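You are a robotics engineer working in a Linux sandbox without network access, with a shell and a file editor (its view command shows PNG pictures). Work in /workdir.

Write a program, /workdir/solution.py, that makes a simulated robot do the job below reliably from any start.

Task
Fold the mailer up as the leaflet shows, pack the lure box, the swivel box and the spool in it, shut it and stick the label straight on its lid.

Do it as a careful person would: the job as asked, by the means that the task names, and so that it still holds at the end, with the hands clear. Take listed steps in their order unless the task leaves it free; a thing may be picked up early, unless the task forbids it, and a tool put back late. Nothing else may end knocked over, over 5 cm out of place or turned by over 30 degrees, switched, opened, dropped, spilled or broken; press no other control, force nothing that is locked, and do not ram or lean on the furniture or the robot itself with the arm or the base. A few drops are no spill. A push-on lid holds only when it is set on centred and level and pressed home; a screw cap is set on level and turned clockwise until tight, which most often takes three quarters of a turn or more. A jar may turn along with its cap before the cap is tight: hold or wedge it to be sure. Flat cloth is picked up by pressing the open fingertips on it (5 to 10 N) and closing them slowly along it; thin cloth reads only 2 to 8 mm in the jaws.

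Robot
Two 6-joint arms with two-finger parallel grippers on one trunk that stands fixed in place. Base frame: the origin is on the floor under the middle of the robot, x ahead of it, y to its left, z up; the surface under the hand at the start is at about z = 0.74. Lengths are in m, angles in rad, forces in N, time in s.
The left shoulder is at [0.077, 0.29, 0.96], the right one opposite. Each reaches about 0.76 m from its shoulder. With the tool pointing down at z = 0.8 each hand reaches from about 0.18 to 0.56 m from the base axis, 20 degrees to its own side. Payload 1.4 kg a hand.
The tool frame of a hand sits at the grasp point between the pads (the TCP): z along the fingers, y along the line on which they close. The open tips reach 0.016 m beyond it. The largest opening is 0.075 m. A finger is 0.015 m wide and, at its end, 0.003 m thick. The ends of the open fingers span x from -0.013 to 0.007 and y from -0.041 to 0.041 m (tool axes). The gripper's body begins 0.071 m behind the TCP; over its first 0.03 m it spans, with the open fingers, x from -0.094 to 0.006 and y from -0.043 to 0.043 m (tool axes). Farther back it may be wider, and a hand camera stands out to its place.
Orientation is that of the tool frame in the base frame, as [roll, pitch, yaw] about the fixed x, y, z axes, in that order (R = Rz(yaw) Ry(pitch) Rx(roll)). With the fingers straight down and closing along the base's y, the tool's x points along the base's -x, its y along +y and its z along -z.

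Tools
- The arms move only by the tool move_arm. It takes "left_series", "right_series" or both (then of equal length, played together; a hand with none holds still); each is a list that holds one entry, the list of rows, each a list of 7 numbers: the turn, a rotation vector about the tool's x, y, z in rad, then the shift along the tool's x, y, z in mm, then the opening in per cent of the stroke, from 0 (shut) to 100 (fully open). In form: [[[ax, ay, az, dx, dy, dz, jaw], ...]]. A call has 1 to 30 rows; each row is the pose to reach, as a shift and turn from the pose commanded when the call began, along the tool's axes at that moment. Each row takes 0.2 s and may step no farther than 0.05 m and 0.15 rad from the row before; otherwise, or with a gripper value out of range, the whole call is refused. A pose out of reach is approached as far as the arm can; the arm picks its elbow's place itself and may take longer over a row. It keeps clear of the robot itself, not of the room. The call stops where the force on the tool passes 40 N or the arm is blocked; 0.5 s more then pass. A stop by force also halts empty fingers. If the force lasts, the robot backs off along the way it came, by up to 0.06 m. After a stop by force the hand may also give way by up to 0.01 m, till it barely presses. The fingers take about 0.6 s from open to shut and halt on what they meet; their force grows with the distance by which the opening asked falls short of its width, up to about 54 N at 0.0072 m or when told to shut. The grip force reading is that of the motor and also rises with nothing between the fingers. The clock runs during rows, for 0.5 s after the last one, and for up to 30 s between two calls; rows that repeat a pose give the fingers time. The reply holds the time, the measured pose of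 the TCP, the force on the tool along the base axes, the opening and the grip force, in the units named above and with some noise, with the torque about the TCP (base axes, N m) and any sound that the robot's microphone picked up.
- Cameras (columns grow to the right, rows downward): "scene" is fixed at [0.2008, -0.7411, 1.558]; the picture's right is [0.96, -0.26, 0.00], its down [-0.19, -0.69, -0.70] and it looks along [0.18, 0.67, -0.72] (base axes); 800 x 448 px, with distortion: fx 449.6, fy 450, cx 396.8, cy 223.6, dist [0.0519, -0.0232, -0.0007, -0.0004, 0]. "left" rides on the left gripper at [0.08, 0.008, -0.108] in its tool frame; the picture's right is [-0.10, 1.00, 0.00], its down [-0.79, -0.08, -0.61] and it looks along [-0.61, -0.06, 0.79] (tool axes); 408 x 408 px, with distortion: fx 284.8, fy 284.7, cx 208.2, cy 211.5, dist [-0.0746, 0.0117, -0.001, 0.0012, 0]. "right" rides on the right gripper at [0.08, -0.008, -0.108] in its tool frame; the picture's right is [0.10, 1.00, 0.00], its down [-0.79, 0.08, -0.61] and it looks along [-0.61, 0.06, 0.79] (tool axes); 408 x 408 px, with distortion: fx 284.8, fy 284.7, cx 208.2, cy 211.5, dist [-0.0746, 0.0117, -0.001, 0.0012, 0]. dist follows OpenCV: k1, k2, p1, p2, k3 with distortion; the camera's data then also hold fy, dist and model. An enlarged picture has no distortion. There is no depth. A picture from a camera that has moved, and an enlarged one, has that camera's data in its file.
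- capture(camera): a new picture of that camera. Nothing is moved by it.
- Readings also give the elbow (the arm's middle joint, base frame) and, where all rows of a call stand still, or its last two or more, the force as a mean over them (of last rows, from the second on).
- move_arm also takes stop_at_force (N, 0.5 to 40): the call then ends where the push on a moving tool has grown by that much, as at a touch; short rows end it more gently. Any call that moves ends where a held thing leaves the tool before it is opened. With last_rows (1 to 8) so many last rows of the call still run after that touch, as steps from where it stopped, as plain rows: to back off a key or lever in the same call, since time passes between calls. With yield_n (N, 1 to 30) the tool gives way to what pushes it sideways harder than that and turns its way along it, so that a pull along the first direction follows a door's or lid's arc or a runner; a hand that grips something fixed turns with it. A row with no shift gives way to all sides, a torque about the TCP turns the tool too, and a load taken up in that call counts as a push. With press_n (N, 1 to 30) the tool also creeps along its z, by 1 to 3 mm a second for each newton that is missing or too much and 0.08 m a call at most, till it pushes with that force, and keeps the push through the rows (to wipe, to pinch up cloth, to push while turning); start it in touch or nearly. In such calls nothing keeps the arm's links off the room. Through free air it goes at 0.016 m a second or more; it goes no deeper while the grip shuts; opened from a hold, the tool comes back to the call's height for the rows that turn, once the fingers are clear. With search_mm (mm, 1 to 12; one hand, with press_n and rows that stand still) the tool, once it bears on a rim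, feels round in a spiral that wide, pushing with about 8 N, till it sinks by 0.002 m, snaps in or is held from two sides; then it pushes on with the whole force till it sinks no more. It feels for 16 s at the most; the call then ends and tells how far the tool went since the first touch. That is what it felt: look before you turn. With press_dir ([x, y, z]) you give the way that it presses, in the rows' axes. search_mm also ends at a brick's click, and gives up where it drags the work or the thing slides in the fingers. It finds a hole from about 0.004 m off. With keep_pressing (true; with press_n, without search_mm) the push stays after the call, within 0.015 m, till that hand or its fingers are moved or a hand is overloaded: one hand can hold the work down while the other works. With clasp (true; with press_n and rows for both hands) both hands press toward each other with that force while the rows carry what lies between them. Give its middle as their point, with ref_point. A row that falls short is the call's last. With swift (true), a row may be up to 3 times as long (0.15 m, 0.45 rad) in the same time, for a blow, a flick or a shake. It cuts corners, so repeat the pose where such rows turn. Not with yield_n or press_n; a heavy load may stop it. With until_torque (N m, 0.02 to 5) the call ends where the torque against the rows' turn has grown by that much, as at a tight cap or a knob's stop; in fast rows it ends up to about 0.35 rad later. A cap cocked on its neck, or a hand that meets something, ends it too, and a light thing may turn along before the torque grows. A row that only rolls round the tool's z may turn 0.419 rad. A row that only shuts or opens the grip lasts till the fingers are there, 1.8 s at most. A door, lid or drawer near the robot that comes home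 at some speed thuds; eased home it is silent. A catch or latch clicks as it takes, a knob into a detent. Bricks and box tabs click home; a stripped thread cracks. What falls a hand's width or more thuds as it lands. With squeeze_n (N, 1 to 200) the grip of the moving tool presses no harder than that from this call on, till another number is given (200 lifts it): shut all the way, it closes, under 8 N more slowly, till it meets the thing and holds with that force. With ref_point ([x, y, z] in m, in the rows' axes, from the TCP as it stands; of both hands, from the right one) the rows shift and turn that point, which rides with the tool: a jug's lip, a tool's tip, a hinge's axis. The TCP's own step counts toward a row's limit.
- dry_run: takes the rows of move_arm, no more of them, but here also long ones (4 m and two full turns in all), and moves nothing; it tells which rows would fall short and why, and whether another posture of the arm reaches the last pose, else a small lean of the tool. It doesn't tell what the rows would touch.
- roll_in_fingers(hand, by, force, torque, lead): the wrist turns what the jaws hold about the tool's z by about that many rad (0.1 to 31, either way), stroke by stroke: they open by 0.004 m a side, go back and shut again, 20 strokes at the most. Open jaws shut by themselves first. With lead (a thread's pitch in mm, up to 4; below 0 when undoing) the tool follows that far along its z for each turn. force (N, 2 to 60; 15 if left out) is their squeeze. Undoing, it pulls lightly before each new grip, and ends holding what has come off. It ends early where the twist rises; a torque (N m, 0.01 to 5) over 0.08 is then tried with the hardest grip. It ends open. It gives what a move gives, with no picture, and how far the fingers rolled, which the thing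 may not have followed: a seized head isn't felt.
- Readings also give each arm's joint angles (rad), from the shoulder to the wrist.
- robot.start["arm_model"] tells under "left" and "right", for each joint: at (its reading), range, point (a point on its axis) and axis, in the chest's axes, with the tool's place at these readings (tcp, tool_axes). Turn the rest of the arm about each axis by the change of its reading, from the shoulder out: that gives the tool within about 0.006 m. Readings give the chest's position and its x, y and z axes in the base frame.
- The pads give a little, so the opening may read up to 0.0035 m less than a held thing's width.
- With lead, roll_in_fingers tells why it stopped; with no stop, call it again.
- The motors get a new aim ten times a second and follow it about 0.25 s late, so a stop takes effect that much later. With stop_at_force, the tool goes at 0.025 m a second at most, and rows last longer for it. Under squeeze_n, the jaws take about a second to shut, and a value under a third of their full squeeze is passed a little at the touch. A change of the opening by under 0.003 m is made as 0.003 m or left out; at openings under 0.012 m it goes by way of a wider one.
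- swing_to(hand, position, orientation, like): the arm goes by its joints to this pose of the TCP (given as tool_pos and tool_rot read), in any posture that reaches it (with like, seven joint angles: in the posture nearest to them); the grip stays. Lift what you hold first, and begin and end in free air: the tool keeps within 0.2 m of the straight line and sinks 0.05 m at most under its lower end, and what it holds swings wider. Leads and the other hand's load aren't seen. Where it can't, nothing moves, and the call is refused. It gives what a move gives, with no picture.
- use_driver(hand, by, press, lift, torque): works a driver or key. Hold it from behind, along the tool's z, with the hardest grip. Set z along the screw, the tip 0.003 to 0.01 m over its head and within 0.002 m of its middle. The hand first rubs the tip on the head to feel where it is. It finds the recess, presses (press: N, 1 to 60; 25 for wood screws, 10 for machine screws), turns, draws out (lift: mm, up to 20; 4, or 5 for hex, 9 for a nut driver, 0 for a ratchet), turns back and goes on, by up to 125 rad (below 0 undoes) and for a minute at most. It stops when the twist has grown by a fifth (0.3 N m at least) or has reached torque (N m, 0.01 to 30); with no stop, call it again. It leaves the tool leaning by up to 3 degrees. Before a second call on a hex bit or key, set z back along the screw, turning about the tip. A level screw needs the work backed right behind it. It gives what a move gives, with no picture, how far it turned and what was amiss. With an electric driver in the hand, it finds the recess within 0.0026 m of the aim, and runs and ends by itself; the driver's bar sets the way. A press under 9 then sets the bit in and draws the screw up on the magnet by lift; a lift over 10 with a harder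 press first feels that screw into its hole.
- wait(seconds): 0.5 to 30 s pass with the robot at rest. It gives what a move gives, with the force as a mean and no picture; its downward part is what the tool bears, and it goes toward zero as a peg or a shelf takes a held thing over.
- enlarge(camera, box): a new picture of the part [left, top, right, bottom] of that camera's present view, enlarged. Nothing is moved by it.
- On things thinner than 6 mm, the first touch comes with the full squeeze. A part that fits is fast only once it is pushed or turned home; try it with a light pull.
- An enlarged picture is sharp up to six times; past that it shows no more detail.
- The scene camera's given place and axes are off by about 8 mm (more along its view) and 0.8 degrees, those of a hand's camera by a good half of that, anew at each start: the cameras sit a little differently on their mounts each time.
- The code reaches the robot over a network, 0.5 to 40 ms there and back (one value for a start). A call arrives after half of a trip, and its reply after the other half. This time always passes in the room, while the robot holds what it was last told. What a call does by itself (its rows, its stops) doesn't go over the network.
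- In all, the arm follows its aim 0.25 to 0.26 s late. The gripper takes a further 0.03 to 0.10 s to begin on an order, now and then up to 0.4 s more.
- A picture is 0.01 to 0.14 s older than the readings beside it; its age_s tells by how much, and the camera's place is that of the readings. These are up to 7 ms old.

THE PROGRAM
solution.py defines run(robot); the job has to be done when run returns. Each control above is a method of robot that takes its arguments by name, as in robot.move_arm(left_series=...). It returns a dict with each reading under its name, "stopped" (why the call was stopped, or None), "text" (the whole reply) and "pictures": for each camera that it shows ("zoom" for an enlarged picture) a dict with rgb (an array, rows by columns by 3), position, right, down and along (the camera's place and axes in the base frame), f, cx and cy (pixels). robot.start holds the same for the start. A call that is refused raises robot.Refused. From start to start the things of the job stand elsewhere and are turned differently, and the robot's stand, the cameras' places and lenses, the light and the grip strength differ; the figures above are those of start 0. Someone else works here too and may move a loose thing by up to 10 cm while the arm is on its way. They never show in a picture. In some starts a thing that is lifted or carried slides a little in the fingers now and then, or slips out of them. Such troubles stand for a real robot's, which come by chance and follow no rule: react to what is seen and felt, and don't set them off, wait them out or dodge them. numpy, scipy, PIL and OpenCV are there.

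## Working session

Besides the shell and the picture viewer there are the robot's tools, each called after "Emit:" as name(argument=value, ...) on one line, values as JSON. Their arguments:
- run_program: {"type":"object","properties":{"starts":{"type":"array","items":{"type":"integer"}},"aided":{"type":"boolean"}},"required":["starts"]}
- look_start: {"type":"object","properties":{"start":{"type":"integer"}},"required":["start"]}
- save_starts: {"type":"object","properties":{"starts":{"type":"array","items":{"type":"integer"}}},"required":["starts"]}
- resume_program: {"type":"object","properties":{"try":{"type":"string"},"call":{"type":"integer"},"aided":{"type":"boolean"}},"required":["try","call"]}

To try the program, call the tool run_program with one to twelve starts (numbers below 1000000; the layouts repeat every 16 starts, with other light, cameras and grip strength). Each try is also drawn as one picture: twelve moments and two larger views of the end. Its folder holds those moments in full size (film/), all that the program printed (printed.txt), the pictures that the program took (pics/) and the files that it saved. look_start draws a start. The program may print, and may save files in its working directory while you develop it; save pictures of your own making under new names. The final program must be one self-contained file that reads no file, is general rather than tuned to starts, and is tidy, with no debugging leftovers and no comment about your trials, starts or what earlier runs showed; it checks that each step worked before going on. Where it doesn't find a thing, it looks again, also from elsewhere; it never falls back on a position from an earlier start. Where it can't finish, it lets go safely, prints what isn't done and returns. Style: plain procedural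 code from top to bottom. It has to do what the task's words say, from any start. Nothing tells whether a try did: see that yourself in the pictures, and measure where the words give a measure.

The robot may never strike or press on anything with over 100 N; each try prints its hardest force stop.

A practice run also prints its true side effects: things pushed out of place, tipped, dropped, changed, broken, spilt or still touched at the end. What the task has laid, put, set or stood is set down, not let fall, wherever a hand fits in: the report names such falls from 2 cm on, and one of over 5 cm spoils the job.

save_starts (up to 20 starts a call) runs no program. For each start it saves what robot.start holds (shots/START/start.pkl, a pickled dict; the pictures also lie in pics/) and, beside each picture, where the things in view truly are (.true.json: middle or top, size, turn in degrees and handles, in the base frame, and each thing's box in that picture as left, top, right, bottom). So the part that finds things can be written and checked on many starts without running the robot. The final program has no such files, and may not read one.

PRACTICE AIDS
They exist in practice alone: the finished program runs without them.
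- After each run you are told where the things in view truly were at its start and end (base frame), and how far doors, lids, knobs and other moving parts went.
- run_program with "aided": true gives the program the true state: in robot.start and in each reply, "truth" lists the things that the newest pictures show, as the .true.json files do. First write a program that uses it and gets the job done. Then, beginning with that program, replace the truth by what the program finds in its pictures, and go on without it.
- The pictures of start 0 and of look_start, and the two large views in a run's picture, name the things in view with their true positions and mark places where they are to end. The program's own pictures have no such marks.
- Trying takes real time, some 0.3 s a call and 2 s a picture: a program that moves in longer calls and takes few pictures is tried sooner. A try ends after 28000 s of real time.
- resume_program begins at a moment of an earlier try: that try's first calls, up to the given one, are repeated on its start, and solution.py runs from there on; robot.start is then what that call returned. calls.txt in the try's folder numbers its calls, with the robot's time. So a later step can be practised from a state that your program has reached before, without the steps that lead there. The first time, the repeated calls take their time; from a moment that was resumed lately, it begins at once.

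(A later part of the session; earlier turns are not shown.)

```bash
cd /workdir && for k in 28 23 29 18 19 21; do echo "--- $k"; sed -n '/== slid/,/== V/p' runs/075_start$k/out.txt | grep -v "^  !" | tr -s ' ' | sed -E 's/\[ /[/g' | tr '\n' ' ' | sed -E 's/ bears/\n bears/g' | cut -c1-190; echo; done
```

```text
--- 28
== slid 102 179 
 bears [0.5 0.3 0.1] [0.3 -0. -2.2]  top [0.9 0.1 -12. ]  [114] look l 0.96 M(450,77,-96) err(1,2,-0.8) B=-0/0 
 bears [1. 4.1 1.3] [4. -0.5 -2.1]  top [-0.1 0.3 -12.3]  [123] look l 0.95 M(451,78,-97) err(1,2,-0.3) B=-0/0 
 bears [-0.1 3.8 1.4] [3.8 -0.5 -2.2]  top [-0.2 -0.1 -13.1]  [132] look l 0.96 M(452,79,-98) err(1,3,-0.8) B=-0/0 
 bears [0.6 4.7 1.3] [4.6 -0.6 -2. ]  top [0.4 0.1 -13. ]  [141] look l 0.96 M(454,80,-98) err(1,2,-1.1) B=-0/0 
 bears [-0.4 3.8 1. ] [3.8 -0.5 -2.1]  top [-0.3 -0.3 -12.7]  [150] look l 0.97 M(455,81,-99) err(0,2,-0.4) B=0/0  [156] look r 0.97 M(459,82,-99) err(1,-1,-0.2)   slide 29 51 69 == slid 156
 bears [0.9 1.4 0.6] [1.4 -0.2 -2.2]  top [-0.5 -0.3 -12.3]  [168] look l 0.98 M(458,83,-99) err(1,1,-0.2) B=0/0 
 bears [0.6 3.6 1.4] [3.5 -0.6 -2.4]  top [-0.2 -0.3 -12.9]  [177] look l 0.96 M(458,83,-100) err(-0,3,-0.7) B=0/0 
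 bears [-0.2 4.4 1.5] [4.3 -0.7 -2.2]  top [0.4 -0.5 -12.8]  [186] look l 0.96 M(459,84,-100) err(-1,3,-1.1) B=0/0 
 bears [0. 4.4 1.3] [4.4 -0.8 -2.3]  top [0.1 0. -11.6]  [195] look l 0.96 M(461,86,-101) err(0,2,-0.4) B=8/8 
 bears [-1.8 8.9 2.2] [8.8 -1.7 -2.3]  top [-2.8 -4.9 -13.1]  [204] look l 0.96 M(462,88,-101) err(2,3,0.2) B=33/32 == V 204 390 

--- 23
== slid 102 188 
 bears [-0.2 5.1 3. ] [4.7 -1.8 -1.6]  top [-1.6 -0.6 -10.1]  [114] look l 0.95 M(392,50,-112) err(-3,2,-0.1) B=0/0 
 bears [0.2 3.6 2.4] [3.3 -1.3 -1.6]  top [-2. 0.1 -11.3]  [123] look l 0.91 M(393,51,-112) err(-2,3,-0.7) B=0/0 
 bears [0.3 3. 2.1] [2.8 -1.2 -1.6]  top [-2. 0.4 -11. ]  [132] look l 0.95 M(395,52,-113) err(-2,3,-0.1) B=1/1 
 bears [-1. 3.8 2.5] [3.5 -1.5 -1.7]  top [-2.2 -5.1 -13.1]  [141] look l 0.95 M(395,54,-114) err(-1,5,-0.1) B=33/31 == V 141 271 

--- 29
== slid 78 135 
 bears [-0.2 3.1 1.5] [3.1 -0.6 -0.7]  top [-0.7 0.2 -10.6]  [90] look l 0.97 M(431,21,-102) err(-1,0,-0.3) B=1/0 
 bears [-1.4 3.2 1.1] [3.1 -0.7 -0.4]  top [1.1 1.6 -12.7]  [99] look l 0.98 M(432,22,-103) err(-1,-0,0.3) B=1/0 
 bears [-0.5 3.1 1.4] [3. -0.7 -0.5]  top [-1.1 1.3 -11.3]  [108] look l 0.96 M(434,24,-104) err(-1,0,0.4) B=1/0 
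 bears [-0.9 3.8 1.1] [3.7 -0.9 -0.6]  top [-1.2 -3.2 -12.6]  [117] look l 0.96 M(434,26,-105) err(-1,1,-0.0) B=33/32 == V 117 215 

--- 18
== slid 74 131 
 bears [1.8 3.7 4. ] [3.6 -0.4 -5.2]  top [0.9 -4.9 -9.6]  [86] look l 0.97 M(449,91,-98) err(3,4,0.2) B=33/31 == V 86 155 

--- 19
== slid 118 210 
 bears [-2. 4.6 2.6] [4.5 -1. -5.1]  top [-0.9 -5.9 -11. ]  [130] look l 0.98 M(416,69,-104) err(-0,5,-0.2) B=33/31 == V 130 235 

--- 21
== slid 87 153 
 bears [0. 1. 0.9] [1. -0.1 -1.9]  top [1.1 2.7 -12. ]  [99] look l 0.91 M(441,-36,-97) err(-2,4,-0.3) B=2/1 
 bears [0.5 3.4 1.2] [3.4 -0.4 -1.9]  top [-1.8 -3.7 -12.5]  [108] look l 0.86 M(441,-34,-98) err(-0,3,-0.7) B=34/31 == V 108 196 
```

```bash
cd /workdir; F='s/ (F|B|lfe|lbe|lO|lT|lI|rfe|rbe|rO|rT|rI)~?=-?[0-9]+//g'; for f in runs/065_start0/printed.txt runs/071_start0/out.txt runs/072_start7/out.txt; do echo "-- $f"; grep -E -A1 "\] (in|hooked|down|off|free|end)" $f | grep -v "^--" | sed -E "$F" | cut -c1-130 | head -12; done; for r in 050 051; do echo "-- $r"; sed -E "$F" runs/${r}_start0/printed.txt | cut -c1-140 | tail -26; done
```

```text
-- runs/065_start0/printed.txt
[291] in: M(439,7,741,y-87,t0) Lid=59 Tuck=111 lW=89 rW=89
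[-0.4 -4.6  3.4] 0.0397
[293] hooked: M(438,7,741,y-88,t0) Lid=54 Tuck=110 lW=89 rW=89
[-2.5  4.1  2.4] 0.0709
[295] down: M(439,2,741,y-90,t0) Lid=92 Tuck=88 lW=89 rW=89
[ 4.7 -0.1 -0.6]
-- runs/071_start0/out.txt
[401] in: M(571,159,746,y-51,t5) Lid=88 lW=96 rW~=95
[ 12.1  -2.  -10.7] 0.0406
[403] hooked: M(570,156,758,y-51,t21) Lid=76 lW=96 rW~=95
[-0.5  2.9  2.1] 0.0704
[405] down: M(568,155,764,y-51,t28) Lid=88 Tuck=4 lW=96 rW~=95
[ 1.7  5.2 20. ]
-- runs/072_start7/out.txt
[376] in: M(441,-44,744,y-72,t3) Lid=19 Tuck=147 lW=91 rW=79
[-2.6 13.4 13.7] 0.0395
[379] hooked: M(428,-48,750,y-73,t10) Lid=9 Tuck=78 lW=91 rW=79
[-1.3  1.8  2.4] 0.071
-- 050
[229] shut [13.  65.  10.   2.5]: M(449,-1,741,y-81,t0) Lid=18 Tuck=59 lW=95 rW=96
[ 1.1 -3.5 -2.1] 0.0701
[231] shut [16.  95.  10.   4.5]: M(453,-1,741,y-81,t0) Lid=35 Tuck=72 lW=95 rW=96
[  2.7 -16.9 -10.4] 0.0512
[233] shut [ 20.  120.   12.    5.5]: M(475,2,741,y-78,t0) Lid=59 Tuck=52 lW=95 rW=96
[  5.4 -20.  -18.2] 0.0406
[235] shut [ 38. 124.  18.   6.]: M(478,1,742,y-78,t1) Lid=74 Tuck=40 lW=95 rW=96
[  5.9 -14.9 -19.3] 0.0378
[237] shut [ 62. 120.  24.   7.]: M(474,-2,741,y-80,t0) Lid=86 Tuck=34 lW=95 rW=96
[  7.5 -13.6 -16. ] 0.0438
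== mark in 237
[239] down: M(479,-2,741,y-79,t0) Lid=87 Tuck=37 lW=95 rW=96
[6.5 9.  1.1]
[243] done: M(484,-32,741,y-69,t0) Lid=52 Tuck=38 lW=95 rW~=96
== mark S 244
-- 051
[229] shut [ 8.  55.  10.   0.6  3. ]: M(449,0,741,y-81,t0) Lid=14 Tuck=51 lW=95 rW=96
[ 1.9 -1.1 -3.9] 0.0701
[231] shut [ 7.  75.  10.   2.4  6. ]: M(449,0,741,y-81,t0) Lid=16 Tuck=77 lW=95 rW=96
[  4.8  -3.4 -11.3] 0.0702
[233] shut [  7.  100.   10.    2.4   5.5]: M(449,0,741,y-81,t0) Lid=16 Tuck=100 lW=95 rW=96
[ 2.5 -2.6 -5.1] 0.0466
[235] shut [ 10.  120.   12.    1.2   4.5]: M(450,0,741,y-81,t0) Lid=21 Tuck=114 lW=95 rW=96
[ 1.9 -5.3 -1. ] 0.0406
[237] shut [ 36.  124.   18.    0.    4.5]: M(451,0,741,y-81,t0) Lid=36 Tuck=114 lW=95 rW=96
[ 1.  -3.8  5.6] 0.0386
[239] shut [ 62.  120.   24.    0.    4.5]: M(453,1,741,y-80,t0) Lid=62 Tuck=112 lW=95 rW=96
[ 0.7 -2.6  3.6] 0.0427
== mark in 239
[241] down: M(443,-6,741,y-82,t0) Lid=92 Tuck=88 lW=95 rW=96
[ 4.4  0.6 -2.4]
[245] done: M(443,-5,741,y-82,t0) Lid=92 Tuck=88 lW=95 rW~=96
== mark S 246
```

```bash
cd /workdir && wc -l src/*.py dev/dbg.py && cat src/10_arm.py
```

```text
  319 src/10_arm.py
  169 src/20_cam.py
  164 src/30_blank.py
   94 src/35_things.py
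   37 src/40_model.py
   74 src/45_plan.py
   94 src/50_moves.py
   88 src/52_look.py
   99 src/54_items.py
  160 src/56_slide.py
  316 src/60_fold.py
   74 src/65_pack.py
  155 src/70_shut.py
  142 src/75_label.py
  123 dev/dbg.py
 2108 total
import re
from itertools import product

import cv2
import numpy as np
from scipy.optimize import least_squares
from scipy.spatial.transform import Rotation as Rot

TABLE = 0.74
HANDS = ('left', 'right')
SIDE = {'left': 1, 'right': -1}
OTHER = {'left': 'right', 'right': 'left'}
UP = np.array([0, 0, 1.0])

S = {}      # what the program knows so far: readings, calibration, places


class Failed(Exception):
    """A step did not work and cannot be put right."""


# ---------------------------------------------------------------- poses

def unit(v):
    return np.asarray(v, float) / np.linalg.norm(v)


def turn(axis, angle):
    """Rotation matrix about x, y or z (0, 1, 2); angle in rad."""
    c, s = np.cos(angle), np.sin(angle)
    i, j = (axis + 1) % 3, (axis + 2) % 3
    R = np.eye(3)
    R[i, i], R[i, j], R[j, i], R[j, j] = c, -s, s, c
    return R


def frame(p=(0, 0, 0), R=np.eye(3)):
    T = np.eye(4)
    T[:3, :3], T[:3, 3] = R, p
    return T


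def small(v):
    """The pose of a rotation vector followed by a shift."""
    return frame(v[3:6], cv2.Rodrigues(np.array(v[:3], float))[0])


def flat(x, y, yaw, z=TABLE):
    return frame([x, y, z], turn(2, yaw))


def inv(T):
    return frame(-T[:3, :3].T @ T[:3, 3], T[:3, :3].T)


def put(T, X):
    return np.asarray(X) @ T[:3, :3].T + T[:3, 3]


def shifted(T, d):
    return frame(T[:3, 3] + d, T[:3, :3])


def rotvec(R):
    return Rot.from_matrix(R[:3, :3]).as_rotvec()


def yaw_of(T):
    return np.arctan2(T[1, 0], T[0, 0])


def wrap(a, period=2 * np.pi):
    return (a + period / 2) % period - period / 2


# ---------------------------------------------------------------- arms
# A hand's pose is that of its fingertips' middle, with the tool's axes.

TO_TIP = frame([0, 0, 0.016])
WRIST_TO_TIP = np.array([0.044, 0, 0.1823])
TOOL_AT_ZERO = np.array([[0, 0, 1.0], [0, 1, 0], [-1, 0, 0]])
LIMITS = np.array([[-2.5, 2.5], [-1.536, 2.059], [0.45, 3.054], [-1.536, 1.536], [0.035, 3.107], [-2.059, 2.059]])
PLAY = np.radians(0.1)
STIFFNESS = np.array([80, 80, 80, 12, 12, 12.0])     # N m per rad
MOST_GIVE = 0.128       # an arm that stays much farther behind its order counts as blocked
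# The corners of the open gripper and of its camera.
HULL = np.array([[x, s * y, z] for s in (-1, 1) for x, y, z in [
    (0.006, 0.041, 0), (-0.006, 0.041, 0), (0.008, 0.06, -0.086), (-0.097, 0.06, -0.076),
    (-0.1, 0.045, -0.126), (0.1, 0.025, -0.116), (0.1, 0.025, -0.146)]])


def forward(h, q):
    s = SIDE[h]
    R = turn(2, -s * q[0])
    p = np.array([0.06, 0.3 * s, 0.96]) + R @ [0.02, 0, 0]
    for angle, link in ((q[1], [0, 0, 0.264]), (q[2] - np.pi / 2, [0.245, 0, 0.06]), (q[3], [0.074, 0, 0])):
        R = R @ turn(1, angle)
        p = p + R @ link
    R = R @ turn(2, s * (q[4] - np.pi / 2)) @ turn(0, -s * q[5]) @ TOOL_AT_ZERO
    return frame(p + R @ WRIST_TO_TIP, R)


def joints_for(h, T):
    """The joint angles for a pose; beyond its reach the elbow comes out stretched."""
    s = SIDE[h]
    w = T[:3, 3] - T[:3, :3] @ WRIST_TO_TIP - [0.06, 0.3 * s, 0.96]
    swing = np.arctan2(w[1], w[0])
    M = turn(2, -swing) @ T[:3, :3] @ TOOL_AT_ZERO.T
    pitch = wrap(np.arctan2(-M[2, 0], M[0, 0]) - np.pi / 2) + np.pi / 2
    x, z = np.hypot(w[0], w[1]) - 0.02 - 0.074 * np.cos(pitch), w[2] + 0.074 * np.sin(pitch)
    upper, fore = 0.264, np.hypot(0.245, 0.06)
    bend = np.arccos(np.clip((x * x + z * z - upper ** 2 - fore ** 2) / (2 * upper * fore), -1, 1))
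    shoulder = np.arctan2(x, z) - np.arctan2(fore * np.sin(bend), upper + fore * np.cos(bend))
    elbow = bend + np.arctan2(0.06, 0.245)
    return np.array([-s * swing, shoulder, elbow, pitch - shoulder - elbow + np.pi / 2,
                     np.pi / 2 + s * np.arcsin(np.clip(M[1, 0], -1, 1)), -s * np.arctan2(-M[1, 2], M[1, 1])])


def room(h, T):
    """How far (rad) the tightest joint is from its end at this pose."""
    q = joints_for(h, T) - S['offset'][h]
    return min((q - LIMITS[:, 0]).min(), (LIMITS[:, 1] - q).min())


def wrist_motor(h, T):
    """The middle of the motor that stands out from the wrist."""
    q = joints_for(h, T)
    return put(T, -WRIST_TO_TIP) + turn(2, -SIDE[h] * q[0]) @ turn(1, q[1:4].sum() - np.pi / 2) @ [0, 0, 0.07]


def read_pose(h):
    r = S['reply']
    return frame(r[h + '_tool_pos'], Rot.from_euler('xyz', r[h + '_tool_rot']).as_matrix()) @ TO_TIP


def hand(h):
    """Where the hand truly is, by its calibrated readings."""
    return forward(h, joints_for(h, read_pose(h)) + S['offset'][h] - PLAY * S['way'][h])


def note(reply):
    for h in HANDS:
        moved = np.delete(np.array(reply[h + '_joint angles']) - S['reply'][h + '_joint angles'], 2)
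        S['way'][h] = np.clip(S['way'][h] + moved / 0.004, -1, 1)
    S['reply'] = reply
    S['clicks'] += 'click' in reply['text']


def trailing(q, sense):
    """How far the joints' friction holds them behind their orders when they turn in these senses."""
    pitch = q[1] + q[2] + q[3] - np.pi / 2
    load = 8.85 * np.sin(q[1]) + 4.82 + 0.87 * np.cos(pitch)
    friction = [0.41, 0.38 + 0.1 * load, 0.89, 0.63 + 0.66 * abs(np.cos(pitch) * np.sin(q[4])),
                0.72 + 0.455 * abs(np.sin(pitch) * np.cos(q[4])), 0.65]
    return np.radians(sense * friction - [0, 0.02 * load, 0.12, 0.08, 0.06, 0])


def sag(h, q, force):
    """How far the joints give when the fingertips push with this force."""
    tip = forward(h, q)[:3, 3]
    levers = np.array([forward(h, q + 1e-4 * e)[:3, 3] - tip for e in np.eye(6)]) / 1e-4
    give = levers @ force / STIFFNESS
    return give * MOST_GIVE / max(np.linalg.norm(give @ levers), MOST_GIVE)


def orders_for(h, poses, push):
    """The joint orders that take the hand through the poses. The push is one to end with, or one for each pose."""
    if push.ndim == 1:
        push = np.linspace(S['push'][h], push, len(poses) + 1)[1:]
    orders, last, give = [], joints_for(h, S['aim'][h]), sag(h, joints_for(h, S['aim'][h]), S['push'][h])
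    for k, T in enumerate(poses):
        q, force = joints_for(h, T), push[min(k, len(push) - 1)]
        before, give = give, sag(h, q, force) if force.any() else np.zeros(6)
        S['sense'][h] = np.clip(S['sense'][h] + (q - last + give - before) / 0.002, -1, 1)
        orders.append(q - S['offset'][h] + trailing(q, S['sense'][h]) + give)
        last = q
    S['aim'][h], S['push'][h] = poses[-1], push[-1]
    return orders


def rows_needed(h, a, b):
    poses = [forward(h, a + (b - a) * k / 4) @ inv(TO_TIP) for k in range(5)]
    steps = [inv(A) @ B for A, B in zip(poses, poses[1:])]
    return int(4 * max(max(np.linalg.norm(D[:3, 3]) / 0.04, np.linalg.norm(rotvec(D)) / 0.135) for D in steps)) + 1


def row(T, opening):
    """The robot's row for a pose of the fingertips, given in the tool's frame."""
    D = T @ inv(TO_TIP)
    return [*map(float, rotvec(D)), *map(float, 1000 * D[:3, 3]), float(opening)]


def send(stops, **options):
    """Send the hands through a list of joint orders with openings. Returns what is left of it after a stop."""
    rows, last = [], S['order']
    for stop in stops:
        n = max(rows_needed(h, last[h], q) for h, (q, _) in stop.items())
        rows += [{h: (last[h] + (q - last[h]) * i / n, opening) for h, (q, opening) in stop.items()} for i in range(1, n + 1)]
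        last = {h: q for h, (q, _) in stop.items()}
    for first in range(0, len(rows), 30):
        series, part = {}, rows[first:first + 30]
        for h in last:
            start = TO_TIP @ inv(forward(h, S['order'][h]))
            series[h + '_series'] = [[row(start @ forward(h, stop[h][0]), stop[h][1]) for stop in part]]
            S['order'][h] = part[-1][h][0]
        note(S['robot'].move_arm(**series, **options))
        if S['reply']['stopped'] or 'out of reach' in S['reply']['text']:
            number = re.search(r'row (\d+)', S['reply']['stopped'] or '')
            return rows[first + (max(int(number[1]) - 2, 0) if number else 0):]
    return []


def play(paths, jaw=None, push=None, **options):
    """Run the hands through their lists of poses, a pose a row. False if that was cut short.
    A hand's opening (per cent) and push are one for all poses or one for each."""
    count = max(len(p) for p in paths.values())
    jaws = {h: np.ravel((jaw or {}).get(h, S['jaw'][h])).tolist() for h in paths}
    S['jaw'].update({h: j[-1] for h, j in jaws.items()})
    orders = {h: orders_for(h, (list(p) + [p[-1]] * count)[:count], np.array((push or {}).get(h, S['push'][h]), float))
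              for h, p in paths.items()}
    stops = [{h: (orders[h][k], jaws[h][min(k, len(jaws[h]) - 1)]) for h in paths} for k in range(count)]
    idle = {h: (S['order'][h], S['jaw'][h]) for h in HANDS if h not in paths}
    for attempt in range(5):
        stops = send(stops, **options)
        if not stops:
            return True
        # A stop takes both hands' orders back. A jolt, or card that brushed past open fingers, is no reason to give up.
        cause = S['reply']['stopped'] or ''
        for h in HANDS:
            sync(h)
        if idle:
            send([idle] * 2)
        brushed = 'left the tool' in cause and all(opening for h, (_, opening) in {**idle, **stops[0]}.items() if h + ' hand' in cause)
        if not (brushed or 'force' in cause and attempt < 2):
            break
    for h in paths:
        S['aim'][h], S['sense'][h], S['push'][h] = hand(h), np.zeros(6), np.zeros(3)
    return False


def reachable(paths):
    """Whether the robot finds that the hands can go through their lists of poses, clear of its own body."""
    series = {}
    for h, poses in paths.items():
        start = TO_TIP @ inv(forward(h, S['order'][h]))
        series[h + '_series'] = [[row(start @ forward(h, joints_for(h, T) - S['offset'][h]), S['jaw'][h]) for T in poses]]
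    try:
        return 'short' not in S['robot'].dry_run(**series)['text']
    except S['robot'].Refused:
        return False


def sync(h):
    """Make the hand's order, and our record of it, the place where it is."""
    T = read_pose(h) @ inv(TO_TIP)
    try:
        note(S['robot'].swing_to(hand=h, position=T[:3, 3].tolist(), like=list(S['reply'][h + '_joint angles']),
                                 orientation=Rot.from_matrix(T[:3, :3]).as_euler('xyz').tolist()))
    except S['robot'].Refused:
        pass
    S['order'][h] = joints_for(h, T @ TO_TIP)


def line(A, B, step=0.02, swing=0.09):
    """Poses on the straight way from A (left out) to B."""
    v, d = rotvec(inv(A) @ B), B[:3, 3] - A[:3, 3]
    n = int(max(1, np.ceil(np.linalg.norm(d) / step), np.ceil(np.linalg.norm(v) / swing)))
    return [frame(A[:3, 3] + d * k / n, A[:3, :3] @ cv2.Rodrigues(v * k / n)[0]) for k in range(1, n + 1)]


def lines(A, stops, step=0.02, swing=0.09):
    return [T for a, b in zip([A] + list(stops), stops) for T in line(a, b, step, swing)]


def arc(h, A, B):
    """Poses on the way from A (left out) to B along which the joints turn evenly."""
    a, b = joints_for(h, A), joints_for(h, B)
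    coarse = [forward(h, a + (b - a) * k / 8) for k in range(9)]
    n = 8 * max(max(np.linalg.norm(P[:3, 3] - Q[:3, 3]) / 0.024, np.linalg.norm(rotvec(inv(P) @ Q)) / 0.11)
                for P, Q in zip(coarse, coarse[1:]))
    n = int(max(n, np.abs(b - a).max() / 0.11)) + 1
    return [forward(h, a + (b - a) * k / n) for k in range(1, n + 1)]


def move(h, *stops, step=0.02, jaw=None, push=None, rest=0, **options):
    """Move one hand in straight lines through the stops."""
    path = lines(S['aim'][h], stops, step)
    return play({h: path + path[-1:] * rest}, None if jaw is None else {h: jaw},
                None if push is None else {h: push}, **options)


def grip(h, jaw, **options):
    """Set the opening (per cent) and return the width that is reached."""
    play({h: [S['aim'][h]] * 5}, {h: jaw}, **options)
    return S['reply'][h + '_grip_width']


def begin(robot):
    S.update(robot=robot, reply=robot.start, clicks=0)
    for key in ('offset', 'way', 'sense'):
        S[key] = {h: np.zeros(6) for h in HANDS}
    S['push'] = {h: np.zeros(3) for h in HANDS}
    S['aim'] = {h: read_pose(h) for h in HANDS}
    S['order'] = {h: joints_for(h, read_pose(h)) for h in HANDS}
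    S['jaw'] = {h: 100 for h in HANDS}
    S['mount'] = {h: MOUNT[h] for h in HANDS}
    S.update(grey={}, held={}, pinch={h: DEEP for h in HANDS}, angles={}, place={}, tipped=False)


def pointing(p, heading, lean, roll=0):
    """A hand at p, leaning its fingers by `lean` degrees from straight down toward `heading`.
    At roll 0 the fingers' straight edges and the camera are on the side it leans away from."""
    heading, lean, roll = np.radians([heading, lean, roll])
    return frame(p, turn(2, heading) @ turn(1, -lean) @ turn(2, roll) @ np.diag([-1.0, 1, -1]))


def parked(h):
    return pointing([0.25, 0.33 * SIDE[h], 0.95], 9 * SIDE[h], 0)
```

```bash
cd /workdir && cat src/50_moves.py src/52_look.py
```

```text
# ---------------------------------------------------------------- moves in the mailer's frame (mm, degrees, N)
# A move is written for the right hand on the mailer's right side, and mirrored for the left hand.

EX, EY = np.array([1.0, 0, 0]), np.array([0, 1.0, 0])


def mirror(h, v):
    return np.asarray(v, float) * [-SIDE[h], 1, 1]


def at(h, p, heading, lean, roll=0, tilt=0, finger=0):
    """Like pointing(); tilt leans the fingers on to the left of the heading.
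    The point that comes to p lies `finger` mm from the middle, along the line on which they close."""
    s = -SIDE[h]
    heading, lean, tilt, roll = np.radians([90 + s * (heading - 90), lean, s * tilt, s * roll])
    R = turn(2, heading) @ turn(1, -lean) @ turn(0, tilt) @ turn(2, roll) @ np.diag([-1.0, 1, -1])
    return S['box'] @ frame(mirror(h, p) / 1000, R) @ frame([0, -s * finger / 1000, 0])


def on(name, angles, T):
    """A pose on the flat blank, carried along with a panel as that is folded."""
    return S['box'] @ panel(name, angles) @ inv(S['box']) @ T


def along(h, force):
    return mirror(h, force) @ S['box'][:3, :3].T


def miss(h):
    """How far the fingertips are from their aim."""
    return mirror(h, 1000 * (hand(h)[:3, 3] - S['aim'][h][:3, 3]) @ S['box'][:3, :3])


def raised(T, mm):
    return shifted(T, UP * mm / 1000)


def backed(T, mm):
    return T @ frame([0, 0, -mm / 1000])


def ramp(t, *knots):
    """Straight lines through the knots (t, value, value, ...)."""
    knots = np.array(knots, float)
    return np.squeeze([np.interp(t, knots[:, 0], column) for column in knots[:, 1:].T])


def swing(hinge, out, angle, radius, off=0, inward=UP):
    """A point of a flap that lies along `out` when flat: `radius` from its hinge, `off` to its inner side."""
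    c, s = np.cos(np.radians(angle)), np.sin(np.radians(angle))
    return np.asarray(hinge) + (radius * c - off * s) * out + (radius * s + off * c) * inward


def need(done, what='a move was cut short'):
    if not done:
        raise Failed(what)


def go(h, *stops, **options):
    need(move(h, *stops, **options))


def follow(h, poses, forces=None, jaw=None, rest=1, **options):
    need(play({h: list(poses) + [poses[-1]] * rest}, None if jaw is None else {h: jaw},
              None if forces is None else {h: along(h, forces)}, **options))


def travel(h, *stops, jaw=None):
    """Go through free air, from stop to stop."""
    follow(h, [T for A, B in zip((S['aim'][h],) + stops, stops) for T in arc(h, A, B)], jaw=jaw, rest=0)


def aside(h):
    """Out of the other hand's way, above the mailer's flaps."""
    x, y = S['box'][:2, 3]
    return pointing([x - 0.07, y + 0.26 * SIDE[h], 0.9], -12 * SIDE[h], 5)


def hold(h, T, force=18):
    """Come down with shut fingers and keep pressing."""
    go(h, raised(T, 25), raised(T, 13), raised(T, 8), raised(T, 4), T, jaw=0)
    go(h, T, push=-force * UP, rest=2)


def let_go(h, mm=30):
    go(h, S['aim'][h], push=np.zeros(3), rest=1)
    go(h, raised(S['aim'][h], mm))


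def stand_aside(h):
    let_go(h, 45)
    travel(h, aside(h))


# ---------------------------------------------------------------- looking

def view(h, target, headings, leans, distance, up=0.3):
    """A picture of the target, from the first of these directions (degrees) that the arm reaches with ease."""
    poses = [view_pose(h, target, heading, lean, 0, distance, up) for heading in headings for lean in leans]
    T = max(poses, key=lambda T: min(reach(h, T), clearance(hand_points(T)).min(), 0.025))
    play({h: arc(h, S['aim'][h], T) + [T]}, {h: 100}, {h: np.zeros(3)})
    S['picture'] = picture(h)
    return S['picture']


def bearing(h, p):
    """The direction (degrees) and the distance in which a point lies from the arm's foot."""
    away = np.asarray(p)[:2] - [0.06, 0.3 * SIDE[h]]
    return np.degrees(np.arctan2(away[1], away[0])), np.linalg.norm(away)


def seek(h, name, z=TABLE, near=None):
    """Find a thing: first near a pose, then all over this hand's half of the table."""
    if near is not None:
        heading, distance = bearing(h, near[:3, 3])
        for swing_by, away in ((0, 0.27), (-25, 0.36)):
            pic = view(h, near[:3, 3], heading + SIDE[h] * (swing_by + np.array([0, -25, -50])),
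                       ramp(distance, (0.45, 0), (0.65, 25)) + np.array([0, 12, -12, 24]), away)
            T = find_best([pic], name, z)
            if T is not None:
                return T
    T = find_best(survey(h), name, z)
    for x, y in product((0.16, 0.32), (0.5, 0.32, 0.14)):
        if T is None:
            p = [S['front edge'] + x, y * SIDE[h], z]
            T = find_best([view(h, p, bearing(h, p)[0] + np.array([0, 20, -20]), (5, 18, 30), 0.36)], name, z)
    need(T is not None, f'the {name} was not found')
    return T


def mailer_solids(M, angles):
    """The panels in the room. While the mailer is tipped up, it lies on its back wall."""
    base = M @ inv(panel('back', angles)) if S['tipped'] else M
    return [put(base @ panel(name, angles), corners) for name, corners in SLABS.items()]


def fit_mailer(pic, free, doubt, guesses):
    """Set the mailer's place and the free crease angles from a picture, beginning with the best of the guesses.
    False if the picture doesn't match."""
    card = card_in(pic)
    evidence = (2 * card - 1) * (pic['hidden'] == 0)
    spread = np.r_[0.01 * doubt, 0.01 * doubt, 0.05 * doubt, [20] * len(free)]

    def state(v, guess):
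        return S['box'] @ flat(*v[:3], 0), {**S['angles'], **guess, **dict(zip(free, v[3:]))}

    def climb(guess):
        v = start = np.r_[0, 0, 0, [{**S['angles'], **guess}.get(name, 0) for name in free]]
        best = -np.inf
        for scale in (2, 1, 1, 1, 0.5, 0.5, 0.5, 0.25, 0.25, 0.12, 0.12):
            for step in np.vstack([0 * spread, np.diag(spread), -np.diag(spread)]) * scale:
                inside = shade(pic, mailer_solids(*state(v + step, guess))) > 0
                score = evidence[inside].sum() - 15 * np.sum(((v + step - start) / spread) ** 2)
                if score > best:
                    v, best = v + step, score
        return best, v, guess

    _, v, guess = max(map(climb, guesses), key=lambda found: found[0])
    v, share = fit_shape(pic, card, lambda v: mailer_solids(*state(v, guess)), v, spread, (7, 4, 3))
    report_fit(pic, (*free, *(k for k in guess if k not in free)), state(v, guess), share)
    if share > 0.65:
        S['box'], S['angles'] = state(v, guess)
    return share > 0.65


def look(h, *free, doubt=1, guesses=({},)):
    """Look at the mailer from this hand's side, and measure its place and these crease angles."""
    corners = np.vstack(mailer_solids(S['box'], S['angles']))
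    target = (corners.min(0) + corners.max(0)) / 2
    lean = ramp(target[2] - TABLE, (0.05, 15), (0.11, 35))
    for turned in ((160, 145, 130), (125, 110, 140), (185, 170, 155)):
        headings = (np.degrees(yaw_of(S['box'])) + 90 if S['angles'] else 0) - SIDE[h] * (np.array(turned) - 90)
        pic = view(h, target, headings, (lean, lean + 10, lean - 12), 0.42)
        if fit_mailer(pic, free, doubt, guesses):
            return [S['angles'][name] for name in free]
        moved = None if S['angles'] else find_blank([pic], np.radians(np.arange(0, 360, 5)))
        if moved is not None:
            S['box'], target = moved, put(moved, [0, 0.08, 0])
        doubt += 1.5
    raise Failed('the mailer does not look as it should')
```

```bash
cd /workdir && cat src/40_model.py src/45_plan.py src/54_items.py src/65_pack.py
```

```text
# ---------------------------------------------------------------- the mailer as hinged panels
# Sides are -1 (the mailer's left) and 1. A crease is (parent panel, distance from the origin, outward direction).

CREASES = {'front': ('floor', 0.0475, (0, -1, 0)), 'back': ('floor', 0.0475, (0, 1, 0)),
           'lid': ('back', 0.1205, (0, 1, 0)), 'tuck': ('lid', 0.2124, (0, 1, 0))}
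for s in (-1, 1):
    CREASES.update({('front ear', s): ('front', 0.0898, (s, 0, 0)), ('back ear', s): ('back', 0.0898, (s, 0, 0)),
                    ('outer', s): ('floor', 0.0932, (s, 0, 0)), ('top', s): (('outer', s), 0.1664, (s, 0, 0)),
                    ('inner', s): (('top', s), 0.1731, (s, 0, 0)), ('wing', s): ('lid', 0.082, (s, 0, 0))})


def slab(*corners):
    return np.array([(x, y, z) for x, y in corners for z in (0, 1000 * CARD)]) / 1000


SLABS = {'floor': block((-93.2, 93.2), (-47.5, 47.5), (0, 3)), 'front': block((-90, 90), (-120.5, -47.5), (0, 3)),
         'back': block((-90, 90), (47.5, 120.5), (0, 3)), 'lid': block((-82.5, 82.5), (120.5, 212.4), (0, 3)),
         'tuck': slab(*[(s * x, y) for s in (-1, 1) for x, y in ((77.4, 212.4), (77.4, 262), (71, 274), (58, 280))])}
for s in (-1, 1):
    EAR = slab((89.8, 51), (133.2, 52), (133.2, 102.5), (108.6, 117.3), (89.8, 118.7)) * [s, 1, 1]
    SLABS.update({('back ear', s): EAR, ('front ear', s): EAR * [1, -1, 1],
                  ('outer', s): block((93.2 * s, 166.4 * s), (-49, 49), (0, 3)),
                  ('top', s): block((166.4 * s, 173.1 * s), (-44.7, 44.7), (0, 3)),
                  ('inner', s): slab((173.1, -44.7), (244.2, -41.7), (244.2, 41.7), (173.1, 44.7)) * [s, 1, 1],
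                  ('wing', s): slab((82, 122), (103, 127.8), (123.4, 139.9), (146, 163), (146, 183.5), (82, 206.3)) * [s, 1, 1]})


def panel(name, angles):
    """The move that takes a panel from the flat blank to its place at these crease angles (degrees)."""
    if name == 'floor':
        return np.eye(4)
    parent, distance, outward = CREASES[name]
    pivot = distance * np.array(outward) + [0, 0, CARD / 2]
    R = cv2.Rodrigues(np.cross(outward, UP) * np.radians(angles.get(name, 0)))[0]
    return panel(parent, angles) @ frame(pivot - R @ pivot, R)


# ---------------------------------------------------------------- room to move

def studded(corners):
    """The corners of a solid and points between them."""
    return np.unique(((corners[:, None] + corners) / 2).reshape(-1, 3).round(3), axis=0)


OPEN_FINGERS = np.array([[x, s * y, z] for s in (-1, 1) for x, y, z in [
    (0, 41, 0), (6, 45, -29), (-22, 43, -15), (-39, 45, -29), (-66, 52, -53), (6, 52, -53)]]) / 1000
BODY = np.vstack([studded(corners) for corners in GRIPPER])


def hand_points(T, jaw=100):
    fingers = OPEN_FINGERS - np.sign(OPEN_FINGERS) * [0, 0.000375 * (100 - jaw), 0]
    return put(T, np.vstack([fingers, BODY]))


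def clearance(X, but=()):
    """How far each point is from the wall, the leaflet, the robot's stand and the things on the table."""
    gap = np.minimum(sample(S['open'], cells(X)), X[:, 0] - 0.13)
    for name, T in S['place'].items():
        if name not in but:
            corners, inside = solid(name), put(inv(T), X)
            gap = np.minimum(gap, np.maximum(corners.min(0) - inside, inside - corners.max(0)).max(1))
    return gap


def tightness(margins):
    """A cost that grows fast as the smallest of these margins (m) shrinks."""
    return np.sum(np.exp(-np.clip(margins, -0.2, 1) / 0.008))


def reach(h, T):
    """The room in the joints as a margin."""
    return 0.15 * room(h, T)


def ease(poses):
    """The least margin at these poses, a list of (hand, pose, opening)."""
    return min(min(reach(h, T), clearance(hand_points(T, jaw)).min()) for h, T, jaw in poses)


def way_room(h, *stops):
    """The least margin on the way through these stops, other than that from the items on the table."""
    way = [T for A, B in zip((S['aim'][h],) + stops, stops) for T in arc(h, A, B)]
    return min(min(reach(h, T) + 0.01, clearance(hand_points(T, 60), ITEMS).min()) for T in way[len(way) // 8:])


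def card_points(angles):
    """Points on the mailer, in its frame."""
    return np.vstack([put(panel(name, angles), studded(slab)) for name, slab in SLABS.items()])


def best_place(poses, angles, yaws, but=(), cost=lambda M: 0):
    """The mailer's place at which the hands have most room for these poses, a list of (hand, pose, opening)."""
    poses = [(h, inv(S['box']) @ T, jaw) for h, T, jaw in poses]
    hands, card = np.array([hand_points(T, jaw) for _, T, jaw in poses]), card_points(angles)

    def price(x, y, yaw):
        M = flat(x, y, np.radians(yaw))
        over = S['front edge'] + 0.012 - put(M, SLABS['floor'])[:, 0].min()
        gaps = clearance(put(M, hands.reshape(-1, 3)), but).reshape(len(poses), -1).min(1)
        return (tightness([reach(h, M @ T) for h, T, _ in poses]) + tightness(gaps) + cost(M) + 1e5 * max(over, 0)
                + 3 * tightness(clearance(put(M, card), but).min() + 0.005))

    here = (*S['box'][:2, 3], np.degrees(yaw_of(S['box'])))
    tried = {v: price(*v) for v in [here, *product(np.arange(0.37, 0.53, 0.025), np.arange(-0.15, 0.16, 0.035), yaws)]}
    for step in (1, 0.5, 0.5):
        for v in sorted(tried, key=tried.get)[:int(4 * step)]:
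            tried.update({w: price(*w) for w in product(*[(c - step * d, c, c + step * d) for c, d in zip(v, (0.012, 0.016, 4))])})
    x, y, yaw = min(tried, key=tried.get)
    return flat(x, y, np.radians(yaw))


# ---------------------------------------------------------------- picking up and setting down

PACK_LEAN = {'swivel box': 34, 'spool': 34, 'lure box': 22}


def opening_for(name):
    return min(SIZES[name][1] + 28, 75) / 0.75


def item_grasp(P, lean, tilt=0, skew=0):
    """The left hand's pose across an item that lies at P, leaning along the item's x."""
    return P @ pointing([0, 0, 0.007], skew, lean) @ frame(R=turn(0, np.radians(tilt)))


def grasp_margin(name, T):
    """How much room the left hand has to look at an item and to take it at this pose."""
    gap = clearance(hand_points(T, opening_for(name)), (name,)).min()
    return min(gap + 0.01, *(reach('left', X) for X in (T, raised(T, 45), backed(T, 70))))


def choose_grasp(name):
    """The easiest way to take an item: its margin, the item's turn about its middle, and item_grasp's figures."""
    turns = np.radians(np.arange(0, 360, 20) if name == 'spool' else [0, 180])
    slants = [(0, 0)] if name == 'spool' else product((0, -10, 10, -18, 18), (0, -12, 12, -24, 24))
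    return max((min(grasp_margin(name, item_grasp(S['place'][name] @ flat(0, 0, yaw, 0), lean, tilt, skew)), 0.03)
                - 0.0006 * (abs(tilt) + abs(skew)) - 0.0004 * abs(lean - PACK_LEAN[name]), yaw, (lean, tilt, skew))
               for tilt, skew in slants for yaw in turns for lean in (0, 11, 22, 34, 42))


def pick(name, figures):
    """Take an item that lies at its noted place. Returns the hand's pose in the item's frame, or None if it was missed."""
    h, P = 'left', S['place'][name]
    ready = raised(backed(item_grasp(P, *figures), 70), 20)
    travel(h, ready, ready, jaw=100)
    seen = find_best([picture(h)], name)
    if seen is None:
        seen = seek(h, name, near=P)
        travel(h, ready)
    turned = 0 if name == 'spool' else wrap(yaw_of(seen) - yaw_of(P), np.pi)
    S['place'][name] = flat(*seen[:2, 3], yaw_of(P) + turned)
    if np.linalg.norm(seen[:2, 3] - P[:2, 3]) > 0.025 or abs(turned) > 0.2:
        return None
    T = item_grasp(S['place'][name], *figures)
    go(h, raised(T, 32), jaw=opening_for(name), rest=1)
    go(h, *[raised(T, mm) for mm in (22, 13, 6, 1, -3, -6, -9)], rest=1)
    felt = miss(h)[2] - 5
    if felt < 6:
        T = raised(T, felt - 5)
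        go(h, T, rest=1)
        width = grip(h, 0, squeeze_n=28)
        print('  pick', name, figures, 'felt', felt, 'width', width, miss(h))
        if abs(1000 * width - SIZES[name][1]) < 5:
            return inv(S['place'][name]) @ T
    grip(h, opening_for(name), squeeze_n=200)
    go(h, raised(T, 50))
    return None


def set_aside(name, busy):
    """Move an item to where it is out of the way and easy to take for packing."""
    h = 'left'
    _, yaw, figures = choose_grasp(name)
    P = S['place'][name] = S['place'][name] @ flat(0, 0, yaw, 0)
    points, held = studded(solid(name)), inv(P) @ item_grasp(P, *figures[:2])
    spots = []
    for x, y in product(np.arange(S['front edge'] + 0.04, 0.72, 0.02), np.arange(0.06, S['left edge'] - 0.03, 0.02)):
        for turned in (0, -25, 25, -50, 50) if sample(busy, cells([[x, y, 0]]))[0] > 0.025 else ():
            Q = flat(x, y, np.radians(bearing(h, [x, y])[0] + turned))
            X = put(Q, points)
            margins = [sample(busy, cells(X)).min() - 0.012, clearance(X, (name,)).min() - 0.015, X[:, 0].min() - S['front edge']]
            if min(margins) > -0.01:
                margins += [grasp_margin(name, Q @ held), grasp_margin(name, item_grasp(Q, PACK_LEAN[name]))]
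                spots.append((tightness(margins) + np.linalg.norm(Q[:2, 3] - P[:2, 3]) + 0.001 * abs(turned), Q))
    need(spots, f'there is no room for the {name}')
    Q = min(spots, key=lambda spot: spot[0])[1]
    if pick(name, figures) is None:
        return
    if move(h, raised(S['aim'][h], 45)) and play({h: arc(h, S['aim'][h], raised(Q @ held, 40))}):
        move(h, raised(Q @ held, -5), step=0.008, rest=1)
    S['place'][name] = flat(*(S['aim'][h] @ inv(held))[:2, 3], yaw_of(Q))
    grip(h, opening_for(name), squeeze_n=200)
    go(h, raised(S['aim'][h], 50))


def distances_from(point_sets):
    return CELL * distances(filled(GRID.shape, [cells(X) for X in point_sets if len(X)]))


def clear_table(busy):
    """Set aside the items that lie in the way; busy holds the distances from the space that must stay free."""
    for _ in range(8):
        in_way = [name for name in ITEMS if sample(busy, cells(put(S['place'][name], studded(solid(name))))).min() < 0.014]
        if not in_way:
            break
        name = max(in_way, key=lambda name: choose_grasp(name)[0])
        set_aside(name, busy)
        S['place'][name] = seek('left', name, near=S['place'][name])


# ---------------------------------------------------------------- packing

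def packing_pose(name):
    """The two small items lie side by side on the floor, the lure box on top of them."""
    if name == 'lure box':
        return at('left', [0, 5, 24], 180, PACK_LEAN[name], 0, -10)
    return at('left', [31 if name == 'swivel box' else -28, 6, 11], 90, PACK_LEAN[name])


def gate_for(name):
    """Beside the mailer, in front of the lid's wing and higher than the side wall."""
    T = packing_pose(name)
    return shifted(T, along('left', [0.25, -0.02, TABLE + 0.12 - T[2, 3]]))


def packing_poses():
    return [('left', T, 60) for name in ITEMS for gate in [gate_for(name)]
            for T in (packing_pose(name), raised(gate, -65), shifted(gate, along('left', -0.25 * EX)))]


def packing_cost(M):
    """How tight it gets between the wrist's motor and the upright lid with the mailer at M."""
    motors = [wrist_motor('left', M @ inv(S['box']) @ packing_pose(name)) for name in ITEMS]
    return tightness(0.01 - put(inv(M), motors)[:, 1])


def is_packed(name):
    heading = np.degrees(yaw_of(S['box']))
    pic = view('left', put(S['box'], [0, -0.01, 0.02]), heading + np.array([15, 30, 45]), (10, 18, 26), 0.37, 0.55)
    inside = shade(pic, [put(S['box'], block((-80, 80), (-42, 42), (10, 35)))])
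    area = np.sum((colour_of(pic, name) > 0.5) & (inside > 0))
    print('  packed', name, area)
    return area > 80


def carry_in(name):
    """Carry the item low, in front of the lid and its wings, over the side wall and down."""
    h, goal, gate = 'left', packing_pose(name), gate_for(name)
    over = shifted(gate, along(h, -0.25 * EX))
    go(h, raised(S['aim'][h], 45))
    low = raised(gate, -65)
    wide = [shifted(low, along(h, [x, y, 0])) for x, y in ((0, 0), (0.01, 0.07), (0.03, 0.13), (0.06, 0.1))]
    travel(h, max(wide, key=lambda via: min(way_room(h, via, low), 0.02)), low)
    go(h, gate, over, raised(goal, 80), rest=1)
    go(h, raised(goal, 16), step=0.009)
    go(h, goal, step=0.004, rest=1)
    print('  set down', name, miss(h))
    grip(h, (SIZES[name][1] + 9) / 0.75, squeeze_n=200)
    go(h, raised(goal, 75), over, step=0.015)
    go(h, gate)


def pack(name):
    S['place']['open mailer'] = S['box']
    for _ in range(5):
        margin, yaw, figures = choose_grasp(name)
        if margin < 0.005 or figures[1:] != (0, 0) or abs(figures[0] - PACK_LEAN[name]) > 12:
            set_aside(name, distances_from([put(S['box'], block((-200, 200), (-200, 100), (0,)))]))
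        else:
            S['place'][name] = S['place'][name] @ flat(0, 0, yaw, 0)
            if pick(name, figures) is not None:
                try:
                    carry_in(name)
                except Failed:
                    grip('left', opening_for(name), squeeze_n=200)
                    go('left', raised(S['aim']['left'], 1000 * (TABLE + 0.14 - S['aim']['left'][2, 3])))
                if is_packed(name):
                    travel('left', aside('left'))
                    del S['place'][name], S['place']['open mailer']
                    return
        S['place'][name] = seek('left', name, near=S['place'][name])
    raise Failed(f'the {name} could not be packed')
```

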